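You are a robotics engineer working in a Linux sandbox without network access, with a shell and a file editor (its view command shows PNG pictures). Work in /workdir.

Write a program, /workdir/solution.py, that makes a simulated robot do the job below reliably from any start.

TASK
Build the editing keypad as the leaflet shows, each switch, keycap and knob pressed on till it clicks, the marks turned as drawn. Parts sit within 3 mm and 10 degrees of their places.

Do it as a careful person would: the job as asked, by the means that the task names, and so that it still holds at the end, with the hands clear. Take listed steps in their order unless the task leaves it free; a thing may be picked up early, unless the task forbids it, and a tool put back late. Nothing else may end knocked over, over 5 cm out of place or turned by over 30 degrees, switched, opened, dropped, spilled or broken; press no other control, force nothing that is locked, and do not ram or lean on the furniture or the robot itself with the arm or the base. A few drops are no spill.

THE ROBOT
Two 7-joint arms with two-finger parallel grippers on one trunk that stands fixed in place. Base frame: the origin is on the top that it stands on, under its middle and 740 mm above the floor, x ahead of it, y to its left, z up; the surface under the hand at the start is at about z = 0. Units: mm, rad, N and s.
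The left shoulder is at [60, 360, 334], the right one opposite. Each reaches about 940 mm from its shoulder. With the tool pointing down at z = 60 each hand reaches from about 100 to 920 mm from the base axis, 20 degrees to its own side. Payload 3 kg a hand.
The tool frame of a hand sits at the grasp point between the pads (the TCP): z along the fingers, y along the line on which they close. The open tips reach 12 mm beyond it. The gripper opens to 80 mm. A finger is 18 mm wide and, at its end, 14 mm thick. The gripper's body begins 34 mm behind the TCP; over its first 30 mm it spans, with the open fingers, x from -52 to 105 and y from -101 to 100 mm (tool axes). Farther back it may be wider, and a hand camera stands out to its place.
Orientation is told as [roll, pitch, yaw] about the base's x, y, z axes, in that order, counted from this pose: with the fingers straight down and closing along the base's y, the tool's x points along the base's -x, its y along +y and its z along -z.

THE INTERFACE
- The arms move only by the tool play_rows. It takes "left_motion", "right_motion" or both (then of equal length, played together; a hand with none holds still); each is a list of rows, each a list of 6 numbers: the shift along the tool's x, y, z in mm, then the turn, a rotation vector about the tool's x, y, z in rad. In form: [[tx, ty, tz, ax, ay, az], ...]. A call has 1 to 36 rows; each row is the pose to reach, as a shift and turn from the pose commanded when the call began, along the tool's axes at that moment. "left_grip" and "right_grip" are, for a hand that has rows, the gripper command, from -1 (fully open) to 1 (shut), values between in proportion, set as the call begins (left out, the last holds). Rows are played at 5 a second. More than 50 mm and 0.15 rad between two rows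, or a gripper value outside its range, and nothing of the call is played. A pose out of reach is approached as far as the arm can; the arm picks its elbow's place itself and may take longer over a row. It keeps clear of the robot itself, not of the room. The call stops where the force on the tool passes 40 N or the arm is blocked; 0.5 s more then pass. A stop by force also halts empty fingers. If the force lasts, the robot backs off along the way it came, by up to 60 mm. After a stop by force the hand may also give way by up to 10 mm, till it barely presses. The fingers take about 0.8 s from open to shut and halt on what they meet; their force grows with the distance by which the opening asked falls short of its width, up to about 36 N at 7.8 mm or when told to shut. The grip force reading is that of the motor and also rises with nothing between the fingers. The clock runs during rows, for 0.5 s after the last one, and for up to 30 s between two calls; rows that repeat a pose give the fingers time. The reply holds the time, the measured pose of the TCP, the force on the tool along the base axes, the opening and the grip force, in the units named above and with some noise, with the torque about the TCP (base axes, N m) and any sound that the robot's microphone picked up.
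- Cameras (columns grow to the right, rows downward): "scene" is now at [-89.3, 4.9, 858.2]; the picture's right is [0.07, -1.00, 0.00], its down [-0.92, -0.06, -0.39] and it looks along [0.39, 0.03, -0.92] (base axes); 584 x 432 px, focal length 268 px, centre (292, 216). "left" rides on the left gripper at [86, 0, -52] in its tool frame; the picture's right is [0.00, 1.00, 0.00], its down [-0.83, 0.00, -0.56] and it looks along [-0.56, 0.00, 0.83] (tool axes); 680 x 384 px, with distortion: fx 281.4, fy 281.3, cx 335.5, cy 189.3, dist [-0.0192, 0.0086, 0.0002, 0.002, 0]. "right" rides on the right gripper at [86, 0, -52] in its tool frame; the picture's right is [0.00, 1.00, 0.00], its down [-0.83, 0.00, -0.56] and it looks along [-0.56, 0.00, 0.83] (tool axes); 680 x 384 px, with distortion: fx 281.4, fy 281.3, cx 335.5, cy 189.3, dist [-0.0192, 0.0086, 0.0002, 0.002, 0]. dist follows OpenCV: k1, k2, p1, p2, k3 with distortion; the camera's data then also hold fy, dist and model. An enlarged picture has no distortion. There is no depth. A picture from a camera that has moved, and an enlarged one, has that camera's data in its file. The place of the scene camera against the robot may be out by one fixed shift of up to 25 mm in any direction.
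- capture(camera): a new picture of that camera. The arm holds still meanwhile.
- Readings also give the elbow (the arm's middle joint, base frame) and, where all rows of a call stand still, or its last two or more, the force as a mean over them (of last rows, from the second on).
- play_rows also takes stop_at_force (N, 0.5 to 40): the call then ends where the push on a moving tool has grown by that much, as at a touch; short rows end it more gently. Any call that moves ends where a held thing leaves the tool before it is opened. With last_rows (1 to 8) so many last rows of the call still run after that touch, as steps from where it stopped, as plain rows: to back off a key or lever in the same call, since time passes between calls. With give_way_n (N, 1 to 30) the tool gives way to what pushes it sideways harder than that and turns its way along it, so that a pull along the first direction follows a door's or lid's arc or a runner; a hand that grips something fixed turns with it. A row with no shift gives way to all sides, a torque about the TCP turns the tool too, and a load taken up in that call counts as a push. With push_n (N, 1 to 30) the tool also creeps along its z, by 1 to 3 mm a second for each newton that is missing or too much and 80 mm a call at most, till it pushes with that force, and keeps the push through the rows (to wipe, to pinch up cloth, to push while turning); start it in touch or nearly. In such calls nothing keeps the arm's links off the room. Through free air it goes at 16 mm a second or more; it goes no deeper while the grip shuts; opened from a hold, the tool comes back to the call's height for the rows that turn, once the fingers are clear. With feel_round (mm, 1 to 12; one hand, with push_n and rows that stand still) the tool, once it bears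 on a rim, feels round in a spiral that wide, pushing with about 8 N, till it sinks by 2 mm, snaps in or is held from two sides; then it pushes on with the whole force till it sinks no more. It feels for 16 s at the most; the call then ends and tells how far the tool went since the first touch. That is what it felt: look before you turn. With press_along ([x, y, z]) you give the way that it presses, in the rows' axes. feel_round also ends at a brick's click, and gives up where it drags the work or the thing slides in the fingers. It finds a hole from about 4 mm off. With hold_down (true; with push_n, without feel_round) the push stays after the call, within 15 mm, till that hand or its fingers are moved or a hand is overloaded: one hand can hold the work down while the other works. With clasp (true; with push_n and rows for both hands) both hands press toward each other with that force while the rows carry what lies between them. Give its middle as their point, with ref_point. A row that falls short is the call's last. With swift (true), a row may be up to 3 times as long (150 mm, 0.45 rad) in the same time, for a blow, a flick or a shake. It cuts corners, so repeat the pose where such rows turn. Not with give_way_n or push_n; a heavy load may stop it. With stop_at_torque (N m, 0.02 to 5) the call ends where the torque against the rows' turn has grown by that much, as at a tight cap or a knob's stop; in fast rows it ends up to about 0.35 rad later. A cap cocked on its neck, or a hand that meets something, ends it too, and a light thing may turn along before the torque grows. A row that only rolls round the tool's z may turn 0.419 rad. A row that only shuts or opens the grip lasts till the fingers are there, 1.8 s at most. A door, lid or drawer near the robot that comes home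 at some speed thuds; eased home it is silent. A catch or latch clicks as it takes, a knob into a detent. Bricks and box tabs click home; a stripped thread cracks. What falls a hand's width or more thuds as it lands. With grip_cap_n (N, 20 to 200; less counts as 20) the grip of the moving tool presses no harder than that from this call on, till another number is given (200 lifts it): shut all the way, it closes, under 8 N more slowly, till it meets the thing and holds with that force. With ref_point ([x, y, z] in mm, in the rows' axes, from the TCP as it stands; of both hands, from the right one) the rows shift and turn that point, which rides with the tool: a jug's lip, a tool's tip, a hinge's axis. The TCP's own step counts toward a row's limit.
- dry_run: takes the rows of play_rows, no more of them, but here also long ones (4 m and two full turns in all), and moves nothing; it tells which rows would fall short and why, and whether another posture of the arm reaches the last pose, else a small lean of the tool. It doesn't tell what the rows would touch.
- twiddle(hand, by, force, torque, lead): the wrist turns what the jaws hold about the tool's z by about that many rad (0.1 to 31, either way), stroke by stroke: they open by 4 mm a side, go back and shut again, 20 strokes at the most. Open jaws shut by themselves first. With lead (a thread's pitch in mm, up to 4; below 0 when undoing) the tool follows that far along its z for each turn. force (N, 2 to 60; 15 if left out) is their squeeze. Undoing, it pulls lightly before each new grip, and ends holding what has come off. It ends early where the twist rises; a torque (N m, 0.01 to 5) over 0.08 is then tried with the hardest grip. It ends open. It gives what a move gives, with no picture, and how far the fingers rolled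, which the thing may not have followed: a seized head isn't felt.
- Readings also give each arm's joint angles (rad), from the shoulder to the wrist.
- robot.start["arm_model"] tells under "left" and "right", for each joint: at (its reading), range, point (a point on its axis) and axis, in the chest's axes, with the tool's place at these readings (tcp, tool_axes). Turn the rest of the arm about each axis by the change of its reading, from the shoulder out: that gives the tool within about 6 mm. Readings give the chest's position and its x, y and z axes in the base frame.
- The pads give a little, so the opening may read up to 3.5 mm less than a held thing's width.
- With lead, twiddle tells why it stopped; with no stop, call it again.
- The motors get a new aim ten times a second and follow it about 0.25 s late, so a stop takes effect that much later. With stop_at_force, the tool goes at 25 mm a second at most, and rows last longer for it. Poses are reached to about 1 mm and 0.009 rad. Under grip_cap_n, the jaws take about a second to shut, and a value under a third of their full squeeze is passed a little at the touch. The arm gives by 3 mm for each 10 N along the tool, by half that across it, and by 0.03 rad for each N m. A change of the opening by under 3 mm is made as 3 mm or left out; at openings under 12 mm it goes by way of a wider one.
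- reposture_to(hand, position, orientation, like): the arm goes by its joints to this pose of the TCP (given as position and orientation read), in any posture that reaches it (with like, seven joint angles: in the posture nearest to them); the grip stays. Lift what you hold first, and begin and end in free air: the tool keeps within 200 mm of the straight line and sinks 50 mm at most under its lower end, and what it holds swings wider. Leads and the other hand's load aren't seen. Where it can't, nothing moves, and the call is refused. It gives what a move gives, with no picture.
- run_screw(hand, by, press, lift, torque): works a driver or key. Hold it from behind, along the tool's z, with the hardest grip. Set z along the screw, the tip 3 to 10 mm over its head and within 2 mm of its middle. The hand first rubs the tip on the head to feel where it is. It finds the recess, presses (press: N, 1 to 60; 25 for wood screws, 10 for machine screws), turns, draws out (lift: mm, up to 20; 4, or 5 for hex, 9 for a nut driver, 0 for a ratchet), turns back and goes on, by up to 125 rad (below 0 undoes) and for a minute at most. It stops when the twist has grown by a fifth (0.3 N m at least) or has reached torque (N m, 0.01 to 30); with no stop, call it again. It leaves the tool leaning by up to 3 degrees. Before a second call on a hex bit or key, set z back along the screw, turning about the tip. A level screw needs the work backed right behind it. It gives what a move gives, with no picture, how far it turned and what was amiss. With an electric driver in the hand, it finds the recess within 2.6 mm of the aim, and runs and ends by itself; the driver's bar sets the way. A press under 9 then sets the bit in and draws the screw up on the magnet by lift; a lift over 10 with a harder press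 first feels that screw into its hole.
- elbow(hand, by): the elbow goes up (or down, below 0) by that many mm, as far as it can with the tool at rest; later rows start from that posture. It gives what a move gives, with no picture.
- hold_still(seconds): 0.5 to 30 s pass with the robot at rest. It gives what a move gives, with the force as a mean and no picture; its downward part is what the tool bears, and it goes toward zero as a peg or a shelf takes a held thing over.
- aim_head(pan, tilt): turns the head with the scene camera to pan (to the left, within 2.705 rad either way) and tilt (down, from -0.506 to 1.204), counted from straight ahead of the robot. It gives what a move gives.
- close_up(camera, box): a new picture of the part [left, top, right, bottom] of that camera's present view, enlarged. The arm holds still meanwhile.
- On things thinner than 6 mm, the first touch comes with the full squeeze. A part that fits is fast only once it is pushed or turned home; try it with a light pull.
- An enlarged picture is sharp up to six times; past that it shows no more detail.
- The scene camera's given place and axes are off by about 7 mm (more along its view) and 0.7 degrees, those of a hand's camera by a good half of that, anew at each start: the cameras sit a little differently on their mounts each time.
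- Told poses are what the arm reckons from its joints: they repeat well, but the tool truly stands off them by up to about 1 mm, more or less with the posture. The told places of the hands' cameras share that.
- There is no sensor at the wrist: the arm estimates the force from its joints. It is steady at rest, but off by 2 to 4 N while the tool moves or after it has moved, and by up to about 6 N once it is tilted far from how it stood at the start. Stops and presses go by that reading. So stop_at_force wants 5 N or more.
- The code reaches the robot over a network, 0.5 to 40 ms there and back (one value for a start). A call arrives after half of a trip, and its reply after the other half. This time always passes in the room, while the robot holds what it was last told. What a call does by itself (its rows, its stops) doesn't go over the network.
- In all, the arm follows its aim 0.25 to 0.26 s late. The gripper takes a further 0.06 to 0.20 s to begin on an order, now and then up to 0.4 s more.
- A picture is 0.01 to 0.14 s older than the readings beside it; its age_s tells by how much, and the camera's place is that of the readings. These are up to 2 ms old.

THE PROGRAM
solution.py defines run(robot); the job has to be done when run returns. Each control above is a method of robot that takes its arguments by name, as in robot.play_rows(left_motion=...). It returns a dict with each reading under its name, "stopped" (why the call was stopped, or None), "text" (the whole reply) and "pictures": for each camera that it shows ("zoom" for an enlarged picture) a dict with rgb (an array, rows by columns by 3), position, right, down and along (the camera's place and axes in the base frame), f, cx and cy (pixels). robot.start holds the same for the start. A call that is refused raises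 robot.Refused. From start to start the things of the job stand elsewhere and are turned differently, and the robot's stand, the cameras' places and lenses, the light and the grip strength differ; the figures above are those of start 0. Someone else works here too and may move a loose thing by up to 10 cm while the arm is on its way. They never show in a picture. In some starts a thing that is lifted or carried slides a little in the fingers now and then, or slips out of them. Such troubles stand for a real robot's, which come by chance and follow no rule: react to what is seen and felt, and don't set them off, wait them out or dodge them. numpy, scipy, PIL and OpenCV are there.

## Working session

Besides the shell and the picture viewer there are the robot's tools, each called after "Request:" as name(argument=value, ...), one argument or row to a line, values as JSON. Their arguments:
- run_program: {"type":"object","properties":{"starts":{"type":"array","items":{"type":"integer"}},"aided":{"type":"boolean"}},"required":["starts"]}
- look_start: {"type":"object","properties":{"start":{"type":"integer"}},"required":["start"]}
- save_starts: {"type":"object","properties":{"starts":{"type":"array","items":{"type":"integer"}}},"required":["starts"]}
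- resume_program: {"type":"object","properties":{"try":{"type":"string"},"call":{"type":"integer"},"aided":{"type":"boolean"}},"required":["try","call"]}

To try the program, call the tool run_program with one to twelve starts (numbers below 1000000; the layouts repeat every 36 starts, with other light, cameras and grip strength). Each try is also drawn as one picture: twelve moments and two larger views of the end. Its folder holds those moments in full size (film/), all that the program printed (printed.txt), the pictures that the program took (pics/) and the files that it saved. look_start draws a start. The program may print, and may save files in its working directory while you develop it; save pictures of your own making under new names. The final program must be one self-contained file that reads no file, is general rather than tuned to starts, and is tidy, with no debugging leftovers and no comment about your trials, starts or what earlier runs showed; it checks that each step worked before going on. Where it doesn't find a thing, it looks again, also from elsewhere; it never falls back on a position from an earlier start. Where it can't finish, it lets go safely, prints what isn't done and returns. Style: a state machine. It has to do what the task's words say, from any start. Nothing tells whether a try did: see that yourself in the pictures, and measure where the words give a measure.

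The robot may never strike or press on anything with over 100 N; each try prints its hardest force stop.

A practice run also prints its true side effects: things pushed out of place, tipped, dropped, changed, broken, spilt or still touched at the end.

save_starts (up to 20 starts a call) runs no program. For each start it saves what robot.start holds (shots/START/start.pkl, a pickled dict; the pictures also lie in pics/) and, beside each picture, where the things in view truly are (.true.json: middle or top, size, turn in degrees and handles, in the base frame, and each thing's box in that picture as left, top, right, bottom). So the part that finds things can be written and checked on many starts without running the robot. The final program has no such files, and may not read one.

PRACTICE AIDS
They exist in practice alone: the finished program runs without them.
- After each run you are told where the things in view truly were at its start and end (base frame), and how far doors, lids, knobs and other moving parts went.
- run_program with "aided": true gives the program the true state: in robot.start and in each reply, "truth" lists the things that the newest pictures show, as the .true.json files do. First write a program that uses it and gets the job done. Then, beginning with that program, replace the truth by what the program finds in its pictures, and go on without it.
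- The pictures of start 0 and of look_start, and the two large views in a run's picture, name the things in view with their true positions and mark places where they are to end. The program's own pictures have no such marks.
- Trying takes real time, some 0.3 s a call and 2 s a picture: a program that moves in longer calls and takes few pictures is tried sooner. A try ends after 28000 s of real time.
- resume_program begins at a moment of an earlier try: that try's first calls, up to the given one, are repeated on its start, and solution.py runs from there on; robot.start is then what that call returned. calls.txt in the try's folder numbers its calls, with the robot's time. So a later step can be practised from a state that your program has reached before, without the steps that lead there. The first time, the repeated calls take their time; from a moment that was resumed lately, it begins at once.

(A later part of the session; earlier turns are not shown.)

View /tmp/m.png

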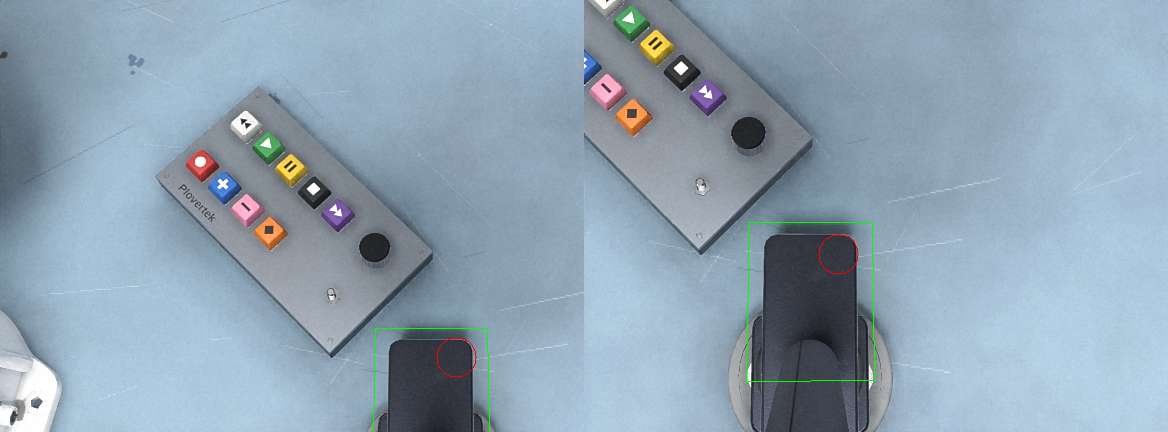

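Request:
run_program(
  starts=[400,401,402,403,404,405,406,407,408,409,410,411],
)

```text
start 400: the program ran to its end; ended at 1009 s after 940 calls; force stops 0; side effects: none; picture: runs/046_start400/film.png
truly, at the start (base frame, mm): keypad case middle [299.0, 189.0, 19.0], turned -93.0 degrees; white keycap middle [156.0, -20.0, 5.0], turned 121.0 degrees; yellow keycap middle [442.0, 288.0, 5.0], turned 3.0 degrees; black keycap middle [371.0, -105.0, 5.0], turned 136.0 degrees; purple keycap middle [267.0, 42.0, 5.0], turned -53.0 degrees; blue keycap middle [456.0, 60.0, 5.0], turned 14.0 degrees; knurled knob middle [502.0, -61.0, 9.0], turned 119.0 degrees; leaflet middle [591.0, 232.0, 133.0], turned -88.0 degrees
truly, at the end (base frame, mm): keypad case middle [340.0, 122.0, 19.0], turned -96.0 degrees; white keycap middle [369.0, 191.0, 36.0], turned -97.0 degrees; key switch middle [361.0, 117.0, 27.0], turned 173.0 degrees; green keycap middle [366.0, 166.0, 36.0], turned -97.0 degrees; yellow keycap middle [363.0, 142.0, 36.0], turned -96.0 degrees; key switch middle [358.0, 92.0, 27.0], turned -97.0 degrees; black keycap middle [361.0, 117.0, 36.0], turned 174.0 degrees; purple keycap middle [358.0, 92.0, 36.0], turned -97.0 degrees; red keycap middle [325.0, 196.0, 36.0], turned -96.0 degrees; blue keycap middle [322.0, 171.0, 36.0], turned -97.0 degrees; key switch middle [363.0, 142.0, 27.0], turned -6.0 degrees; pink keycap middle [320.0, 146.0, 36.0], turned -97.0 degrees; orange keycap middle [317.0, 122.0, 36.0], turned -6.0 degrees; knurled knob middle [310.0, 58.0, 35.0], turned 157.0 degrees; knurled knob middle [354.0, 53.0, 35.0], turned 112.0 degrees; leaflet middle [591.0, 232.0, 133.0], turned -88.0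 degrees
The keypad is built.

start 401: the program ran to its end; ended at 840 s after 843 calls; force stops 0; side effects: none; picture: runs/046_start401/film.png
truly, at the start (base frame, mm): keypad case middle [219.0, -44.0, 19.0], turned 162.0 degrees; white keycap middle [178.0, -257.0, 5.0], turned 110.0 degrees; green keycap middle [355.0, -229.0, 5.0], turned 50.0 degrees; purple keycap middle [130.0, -224.0, 5.0], turned -47.0 degrees; red keycap middle [330.0, -166.0, 5.0], turned 64.0 degrees; key switch middle [382.0, -9.0, 8.0], turned 22.0 degrees; blue keycap middle [372.0, 44.0, 5.0], turned -83.0 degrees; pink keycap middle [418.0, -301.0, 5.0], turned 24.0 degrees; knurled knob middle [210.0, 340.0, 9.0], turned -19.0 degrees; knurled knob middle [314.0, 83.0, 9.0], turned 43.0 degrees; leaflet middle [572.0, 29.0, 133.0], turned -86.0 degrees
truly, at the end (base frame, mm): keypad case middle [222.0, -40.0, 19.0], turned 162.0 degrees; key switch middle [189.0, -52.0, 27.0], turned 162.0 degrees; yellow keycap middle [236.0, -67.0, 36.0], turned -18.0 degrees; black keycap middle [213.0, -59.0, 36.0], turned -108.0 degrees; purple keycap middle [189.0, -52.0, 36.0], turned 162.0 degrees; key switch middle [226.0, -18.0, 27.0], turned -18.0 degrees; pink keycap middle [250.0, -25.0, 36.0], turned -18.0 degrees; key switch middle [250.0, -25.0, 27.0], turned 72.0 degrees; orange keycap middle [226.0, -18.0, 36.0], turned -18.0 degrees; knurled knob middle [152.0, -40.0, 35.0], turned -54.0 degrees; knurled knob middle [165.0, 2.0, 35.0], turned 128.0 degrees
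The keypad is built.

start 402: the program ran to its end; ended at 1028 s after 911 calls; force stops 0; side effects: none; picture: runs/046_start402/film.png
truly, at the start (base frame, mm): keypad case middle [280.0, 190.0, 19.0], turned -90.0 degrees; key switch middle [399.0, 329.0, 8.0], turned 9.0 degrees; black keycap middle [395.0, 132.0, 5.0], turned -75.0 degrees; key switch middle [423.0, 188.0, 8.0], turned -87.0 degrees; red keycap middle [431.0, 20.0, 5.0], turned -84.0 degrees; blue keycap middle [445.0, 276.0, 5.0], turned 73.0 degrees; knurled knob middle [174.0, 118.0, 9.0], turned 129.0 degrees; leaflet middle [594.0, 165.0, 133.0], turned -88.0 degrees
truly, at the end (base frame, mm): keypad case middle [288.0, 188.0, 19.0], turned -92.0 degrees; key switch middle [309.0, 210.0, 27.0], turned -92.0 degrees; key switch middle [308.0, 160.0, 27.0], turned -1.0 degrees; yellow keycap middle [309.0, 210.0, 36.0], turned -92.0 degrees; key switch middle [308.0, 185.0, 27.0], turned -92.0 degrees; black keycap middle [308.0, 185.0, 36.0], turned -92.0 degrees; purple keycap middle [308.0, 160.0, 36.0], turned -92.0 degrees; pink keycap middle [265.0, 211.0, 36.0], turned 89.0 degrees; orange keycap middle [264.0, 186.0, 36.0], turned -92.0 degrees; knurled knob middle [263.0, 122.0, 35.0], turned -33.0 degrees; knurled knob middle [307.0, 121.0, 35.0], turned 125.0 degrees
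The keypad is built.

start 403: the program ran to its end; ended at 1562 s after 1432 calls; force stops 1, the hardest at 40 N; side effects: none; picture: runs/046_start403/film.png
truly, at the start (base frame, mm): keypad case middle [228.0, 258.0, 19.0], turned -112.0 degrees; green keycap middle [538.0, -72.0, 5.0], turned 160.0 degrees; key switch middle [462.0, 165.0, 8.0], turned 138.0 degrees; purple keycap middle [62.0, 125.0, 5.0], turned 167.0 degrees; key switch middle [461.0, 398.0, 8.0], turned 79.0 degrees; orange keycap middle [202.0, -172.0, 5.0], turned 168.0 degrees; knurled knob middle [316.0, 95.0, 9.0], turned 80.0 degrees; knurled knob middle [351.0, -42.0, 9.0], turned 29.0 degrees; leaflet middle [604.0, 185.0, 133.0], turned -89.0 degrees
truly, at the end (base frame, mm): keypad case middle [289.0, 234.0, 19.0], turned -89.0 degrees; key switch middle [310.0, 231.0, 27.0], turned -89.0 degrees; white keycap middle [310.0, 306.0, 36.0], turned -90.0 degrees; key switch middle [311.0, 206.0, 27.0], turned -89.0 degrees; green keycap middle [310.0, 281.0, 36.0], turned -89.0 degrees; key switch middle [310.0, 256.0, 27.0], turned -180.0 degrees; yellow keycap middle [310.0, 256.0, 36.0], turned 90.0 degrees; black keycap middle [310.0, 231.0, 36.0], turned 0.0 degrees; key switch middle [310.0, 306.0, 27.0], turned -89.0 degrees; purple keycap middle [311.0, 206.0, 36.0], turned -89.0 degrees; key switch middle [310.0, 281.0, 27.0], turned -89.0 degrees; key switch middle [266.0, 281.0, 27.0], turned 91.0 degrees; blue keycap middle [266.0, 281.0, 36.0], turned 1.0 degrees; pink keycap middle [266.0, 256.0, 36.0], turned -89.0 degrees; key switch middle [266.0, 256.0, 27.0], turned 91.0 degrees; orange keycap middle [266.0, 231.0, 36.0],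 turned -90.0 degrees
The keypad is built.

start 404: the program ran to its end; ended at 1000 s after 964 calls; force stops 0; side effects: none; picture: runs/046_start404/film.png
truly, at the start (base frame, mm): keypad case middle [187.0, -74.0, 19.0], turned -23.0 degrees; key switch middle [108.0, 239.0, 8.0], turned 164.0 degrees; white keycap middle [300.0, 182.0, 5.0], turned 29.0 degrees; key switch middle [415.0, 290.0, 8.0], turned 4.0 degrees; green keycap middle [356.0, -36.0, 5.0], turned -171.0 degrees; yellow keycap middle [322.0, -288.0, 5.0], turned 151.0 degrees; black keycap middle [219.0, 66.0, 5.0], turned 19.0 degrees; purple keycap middle [337.0, -197.0, 5.0], turned 87.0 degrees; key switch middle [448.0, 197.0, 8.0], turned -68.0 degrees; red keycap middle [267.0, 52.0, 5.0], turned 1.0 degrees; pink keycap middle [196.0, -218.0, 5.0], turned -33.0 degrees; orange keycap middle [470.0, -5.0, 5.0], turned 172.0 degrees; knurled knob middle [318.0, 102.0, 9.0], turned 60.0 degrees; knurled knob middle [59.0, -219.0, 9.0], turned -28.0 degrees; leaflet middle [599.0, 61.0, 133.0], turned -92.0 degrees
truly, at the end (base frame, mm): keypad case middle [222.0, -86.0, 19.0], turned -23.0 degrees; white keycap middle [164.0, -38.0, 36.0], turned -24.0 degrees; key switch middle [210.0, -58.0, 27.0], turned -23.0 degrees; green keycap middle [187.0, -48.0, 36.0], turned -23.0 degrees; yellow keycap middle [210.0, -58.0, 36.0], turned 157.0 degrees; black keycap middle [233.0, -68.0, 36.0], turned -24.0 degrees; purple keycap middle [256.0, -77.0, 36.0], turned -23.0 degrees; key switch middle [233.0, -68.0, 27.0], turned -113.0 degrees; red keycap middle [146.0, -78.0, 36.0], turned -24.0 degrees; key switch middle [256.0, -77.0, 27.0], turned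 67.0 degrees; blue keycap middle [169.0, -88.0, 36.0], turned -23.0 degrees; pink keycap middle [192.0, -98.0, 36.0], turned -24.0 degrees; orange keycap middle [215.0, -108.0, 36.0], turned 66.0 degrees; knurled knob middle [291.0, -93.0, 35.0], turned -137.0 degrees; knurled knob middle [274.0, -133.0, 35.0], turned -29.0 degrees
The keypad is built.

start 405: the program ran to its end; ended at 809 s after 802 calls; force stops 2, the hardest at 40 N; side effects: none; picture: runs/046_start405/film.png
truly, at the start (base frame, mm): keypad case middle [291.0, 54.0, 19.0], turned -96.0 degrees; green keycap middle [461.0, 59.0, 5.0], turned 10.0 degrees; key switch middle [375.0, 183.0, 8.0], turned -109.0 degrees; yellow keycap middle [391.0, 87.0, 5.0], turned -92.0 degrees; key switch middle [494.0, 282.0, 8.0], turned -1.0 degrees; key switch middle [408.0, 134.0, 8.0], turned -154.0 degrees; key switch middle [385.0, 233.0, 8.0], turned 159.0 degrees; pink keycap middle [503.0, -205.0, 5.0], turned -116.0 degrees; orange keycap middle [383.0, -118.0, 5.0], turned 93.0 degrees; knurled knob middle [242.0, 341.0, 9.0], turned -49.0 degrees; knurled knob middle [425.0, 179.0, 9.0], turned 120.0 degrees; leaflet middle [608.0, 36.0, 133.0], turned -90.0 degrees
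truly, at the end (base frame, mm): keypad case middle [289.0, 61.0, 19.0], turned -95.0 degrees; yellow keycap middle [312.0, 81.0, 36.0], turned -95.0 degrees; key switch middle [307.0, 31.0, 27.0], turned -5.0 degrees; black keycap middle [309.0, 56.0, 36.0], turned 85.0 degrees; purple keycap middle [307.0, 31.0, 36.0], turned -95.0 degrees; key switch middle [312.0, 81.0, 27.0], turned 85.0 degrees; key switch middle [309.0, 56.0, 27.0], turned 175.0 degrees; pink keycap middle [268.0, 85.0, 36.0], turned -95.0 degrees; orange keycap middle [266.0, 60.0, 36.0], turned 85.0 degrees; knurled knob middle [260.0, -4.0, 35.0], turned 32.0 degrees; knurled knob middle [304.0, -8.0, 35.0], turned 115.0 degrees
The keypad is built.

start 406: the program ran to its end; ended at 1200 s after 1177 calls; force stops 0; side effects: none; picture: runs/046_start406/film.png
truly, at the start (base frame, mm): keypad case middle [280.0, 90.0, 19.0], turned -90.0 degrees; key switch middle [422.0, 279.0, 8.0], turned 74.0 degrees; key switch middle [428.0, 40.0, 8.0], turned 36.0 degrees; black keycap middle [387.0, 3.0, 5.0], turned 171.0 degrees; purple keycap middle [269.0, -124.0, 5.0], turned -86.0 degrees; key switch middle [418.0, 180.0, 8.0], turned -135.0 degrees; blue keycap middle [394.0, -59.0, 5.0], turned 20.0 degrees; key switch middle [479.0, 271.0, 8.0], turned -101.0 degrees; pink keycap middle [412.0, 141.0, 5.0], turned -28.0 degrees; orange keycap middle [372.0, 89.0, 5.0], turned 95.0 degrees; knurled knob middle [250.0, -79.0, 9.0], turned -174.0 degrees; knurled knob middle [455.0, -128.0, 9.0], turned -19.0 degrees; leaflet middle [590.0, 1.0, 133.0], turned -91.0 degrees
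truly, at the end (base frame, mm): keypad case middle [275.0, 85.0, 19.0], turned -87.0 degrees; key switch middle [297.0, 58.0, 27.0], turned 93.0 degrees; white keycap middle [292.0, 158.0, 36.0], turned -87.0 degrees; key switch middle [248.0, 155.0, 27.0], turned 93.0 degrees; green keycap middle [294.0, 133.0, 36.0], turned -87.0 degrees; key switch middle [252.0, 81.0, 27.0], turned -88.0 degrees; yellow keycap middle [295.0, 108.0, 36.0], turned 93.0 degrees; key switch middle [251.0, 106.0, 27.0], turned 93.0 degrees; black keycap middle [296.0, 83.0, 36.0], turned 93.0 degrees; key switch middle [292.0, 158.0, 27.0], turned 93.0 degrees; purple keycap middle [297.0, 58.0, 36.0], turned -87.0 degrees; key switch middle [294.0, 133.0, 27.0], turned -87.0 degrees; key switch middle [295.0, 108.0, 27.0], turned 3.0 degrees; blue keycap middle [250.0, 131.0, 36.0], turned 3.0 degrees; key switch middle [250.0, 131.0, 27.0], turned -177.0 degrees; pink keycap middle [251.0, 106.0, 36.0], turned -87.0 degrees
The keypad is built.

start 407: the program ran to its end; ended at 884 s after 874 calls; force stops 0; side effects: none; picture: runs/046_start407/film.png
truly, at the start (base frame, mm): keypad case middle [188.0, -76.0, 19.0], turned 88.0 degrees; white keycap middle [450.0, -158.0, 5.0], turned -7.0 degrees; yellow keycap middle [427.0, 22.0, 5.0], turned -109.0 degrees; black keycap middle [397.0, -220.0, 5.0], turned 111.0 degrees; key switch middle [433.0, 134.0, 8.0], turned -15.0 degrees; red keycap middle [506.0, -221.0, 5.0], turned 162.0 degrees; blue keycap middle [416.0, -259.0, 5.0], turned -108.0 degrees; pink keycap middle [463.0, -93.0, 5.0], turned -20.0 degrees; orange keycap middle [73.0, -183.0, 5.0], turned -59.0 degrees; knurled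 knob middle [382.0, -12.0, 9.0], turned -120.0 degrees; knurled knob middle [240.0, -260.0, 9.0], turned -4.0 degrees; leaflet middle [606.0, 27.0, 133.0], turned -90.0 degrees
truly, at the end (base frame, mm): keypad case middle [180.0, -70.0, 19.0], turned 88.0 degrees; white keycap middle [156.0, -141.0, 36.0], turned 88.0 degrees; green keycap middle [157.0, -117.0, 36.0], turned 88.0 degrees; black keycap middle [160.0, -67.0, 36.0], turned 87.0 degrees; purple keycap middle [161.0, -42.0, 36.0], turned 87.0 degrees; red keycap middle [200.0, -143.0, 36.0], turned 177.0 degrees; blue keycap middle [201.0, -118.0, 36.0], turned -92.0 degrees; key switch middle [161.0, -42.0, 27.0], turned 88.0 degrees; pink keycap middle [202.0, -93.0, 36.0], turned -92.0 degrees; knurled knob middle [162.0, -3.0, 35.0], turned -123.0 degrees; knurled knob middle [206.0, -4.0, 35.0], turned -8.0 degrees
The keypad is built.

start 408: the program ran to its end; ended at 1223 s after 1052 calls; force stops 0; side effects: none; picture: runs/046_start408/film.png
truly, at the start (base frame, mm): keypad case middle [139.0, 194.0, 19.0], turned -111.0 degrees; key switch middle [355.0, 394.0, 8.0], turned -64.0 degrees; white keycap middle [397.0, -143.0, 5.0], turned -11.0 degrees; key switch middle [326.0, 87.0, 8.0], turned -166.0 degrees; key switch middle [322.0, 309.0, 8.0], turned -83.0 degrees; knurled knob middle [296.0, 235.0, 9.0], turned -18.0 degrees; knurled knob middle [349.0, 190.0, 9.0], turned -149.0 degrees; leaflet middle [497.0, 145.0, 133.0], turned -90.0 degrees
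truly, at the end (base frame, mm): keypad case middle [173.0, 92.0, 19.0], turned -74.0 degrees; key switch middle [201.0, 70.0, 27.0], turned -74.0 degrees; green keycap middle [181.0, 142.0, 36.0], turned -74.0 degrees; key switch middle [138.0, 131.0, 27.0], turned -164.0 degrees; yellow keycap middle [188.0, 118.0, 36.0], turned -74.0 degrees; black keycap middle [194.0, 94.0, 36.0], turned -164.0 degrees; key switch middle [188.0, 118.0, 27.0], turned -164.0 degrees; purple keycap middle [201.0, 70.0, 36.0], turned -74.0 degrees; key switch middle [152.0, 82.0, 27.0], turned -75.0 degrees; key switch middle [145.0, 107.0, 27.0], turned 106.0 degrees; blue keycap middle [138.0, 131.0, 36.0], turned 105.0 degrees; key switch middle [194.0, 94.0, 27.0], turned -74.0 degrees; pink keycap middle [145.0, 107.0, 36.0], turned -74.0 degrees; knurled knob middle [212.0, 33.0, 35.0], turned -16.0 degrees; knurled knob middle [169.0, 21.0, 35.0], turned -73.0 degrees
The keypad is built.

start 409: the program ran to its end; ended at 1290 s after 1190 calls; force stops 1, the hardest at 40 N; side effects: none; picture: runs/046_start409/film.png
truly, at the start (base frame, mm): keypad case middle [216.0, 152.0, 19.0], turned -82.0 degrees; white keycap middle [98.0, -171.0, 5.0], turned -150.0 degrees; green keycap middle [405.0, -142.0, 5.0], turned 167.0 degrees; black keycap middle [141.0, -118.0, 5.0], turned 36.0 degrees; purple keycap middle [377.0, 81.0, 5.0], turned 116.0 degrees; key switch middle [415.0, 253.0, 8.0], turned -70.0 degrees; pink keycap middle [33.0, -184.0, 5.0], turned -176.0 degrees; knurled knob middle [312.0, 198.0, 9.0], turned 178.0 degrees; knurled knob middle [106.0, -18.0, 9.0], turned -20.0 degrees; leaflet middle [545.0, 263.0, 133.0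], turned -92.0 degrees
truly, at the end (base frame, mm): keypad case middle [229.0, 136.0, 19.0], turned -91.0 degrees; key switch middle [251.0, 158.0, 27.0], turned 89.0 degrees; key switch middle [251.0, 183.0, 27.0], turned -1.0 degrees; yellow keycap middle [251.0, 158.0, 36.0], turned -91.0 degrees; black keycap middle [250.0, 133.0, 36.0], turned 89.0 degrees; purple keycap middle [250.0, 108.0, 36.0], turned -91.0 degrees; red keycap middle [208.0, 209.0, 36.0], turned -91.0 degrees; key switch middle [250.0, 133.0, 27.0], turned -91.0 degrees; blue keycap middle [207.0, 184.0, 36.0], turned 89.0 degrees; key switch middle [250.0, 108.0, 27.0], turned -92.0 degrees; orange keycap middle [206.0, 134.0, 36.0], turned -2.0 degrees; knurled knob middle [249.0, 69.0, 35.0], turned -109.0 degrees; knurled knob middle [205.0, 70.0, 35.0], turned 22.0 degrees; leaflet middle [545.0, 263.0, 133.0], turned -92.0 degrees
The keypad is built.

start 410: the program ran to its end; ended at 742 s after 756 calls; force stops 0; side effects: none; picture: runs/046_start410/film.png
truly, at the start (base frame, mm): keypad case middle [340.0, 118.0, 19.0], turned -168.0 degrees; white keycap middle [317.0, -88.0, 5.0], turned -27.0 degrees; green keycap middle [426.0, -115.0, 5.0], turned -132.0 degrees; yellow keycap middle [261.0, -168.0, 5.0], turned -157.0 degrees; black keycap middle [414.0, -34.0, 5.0], turned 71.0 degrees; purple keycap middle [269.0, 4.0, 5.0], turned -162.0 degrees; red keycap middle [252.0, -222.0, 5.0], turned 169.0 degrees; blue keycap middle [211.0, -31.0, 5.0], turned 178.0 degrees; key switch middle [88.0, 236.0, 8.0], turned -139.0 degrees; pink keycap middle [267.0, -79.0, 5.0], turned -14.0 degrees; orange keycap middle [360.0, -289.0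, 5.0], turned 131.0 degrees; knurled knob middle [249.0, 246.0, 9.0], turned -17.0 degrees; knurled knob middle [366.0, -100.0, 9.0], turned -134.0 degrees; leaflet middle [576.0, 84.0, 133.0], turned -92.0 degrees
truly, at the end (base frame, mm): keypad case middle [339.0, 116.0, 19.0], turned -168.0 degrees; white keycap middle [414.0, 110.0, 36.0], turned -169.0 degrees; green keycap middle [389.0, 105.0, 36.0], turned -168.0 degrees; key switch middle [316.0, 90.0, 27.0], turned -168.0 degrees; yellow keycap middle [365.0, 100.0, 36.0], turned -168.0 degrees; black keycap middle [340.0, 95.0, 36.0], turned 102.0 degrees; purple keycap middle [316.0, 90.0, 36.0], turned -168.0 degrees; red keycap middle [405.0, 153.0, 36.0], turned -168.0 degrees; blue keycap middle [381.0, 148.0, 36.0], turned -168.0 degrees; key switch middle [332.0, 138.0, 27.0], turned -168.0 degrees; pink keycap middle [356.0, 143.0, 36.0], turned 12.0 degrees; orange keycap middle [332.0, 138.0, 36.0], turned 102.0 degrees; knurled knob middle [269.0, 125.0, 35.0], turned -4.0 degrees; knurled knob middle [278.0, 82.0, 35.0], turned -135.0 degrees
The keypad is built.

start 411: the program ran to its end; ended at 1022 s after 942 calls; force stops 0; side effects: none; picture: runs/046_start411/film.png
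truly, at the start (base frame, mm): keypad case middle [302.0, 64.0, 19.0], turned -105.0 degrees; white keycap middle [396.0, -256.0, 5.0], turned 31.0 degrees; green keycap middle [109.0, -50.0, 5.0], turned -80.0 degrees; yellow keycap middle [212.0, -169.0, 5.0], turned -57.0 degrees; black keycap middle [161.0, -85.0, 5.0], turned 158.0 degrees; purple keycap middle [232.0, -249.0, 5.0], turned 30.0 degrees; red keycap middle [417.0, -150.0, 5.0], turned 160.0 degrees; pink keycap middle [171.0, -268.0, 5.0], turned 55.0 degrees; orange keycap middle [305.0, -231.0, 5.0], turned -117.0 degrees; knurled knob middle [441.0, 280.0, 9.0], turned -120.0 degrees; knurled knob middle [252.0, -80.0, 9.0], turned -136.0 degrees; leaflet middle [547.0, 36.0, 133.0], turned -88.0 degrees
truly, at the end (base frame, mm): keypad case middle [335.0, 39.0, 19.0], turned -90.0 degrees; key switch middle [313.0, 86.0, 27.0], turned 180.0 degrees; white keycap middle [357.0, 110.0, 36.0], turned -90.0 degrees; key switch middle [357.0, 60.0, 27.0], turned 180.0 degrees; green keycap middle [357.0, 85.0, 36.0], turned -90.0 degrees; yellow keycap middle [357.0, 60.0, 36.0], turned -90.0 degrees; black keycap middle [356.0, 35.0, 36.0], turned 180.0 degrees; key switch middle [356.0, 10.0, 27.0], turned 0.0 degrees; purple keycap middle [356.0, 10.0, 36.0], turned -90.0 degrees; key switch middle [313.0, 111.0, 27.0], turned -90.0 degrees; red keycap middle [313.0, 111.0, 36.0], turned -90.0 degrees; key switch middle [313.0, 61.0, 27.0], turned 0.0 degrees; blue keycap middle [313.0, 86.0, 36.0], turned 90.0 degrees; key switch middle [357.0, 85.0, 27.0], turned 0.0 degrees; pink keycap middle [313.0, 61.0, 36.0], turned 90.0 degrees; key switch middle [357.0, 110.0, 27.0], turned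 -90.0 degrees
The keypad is built.
```

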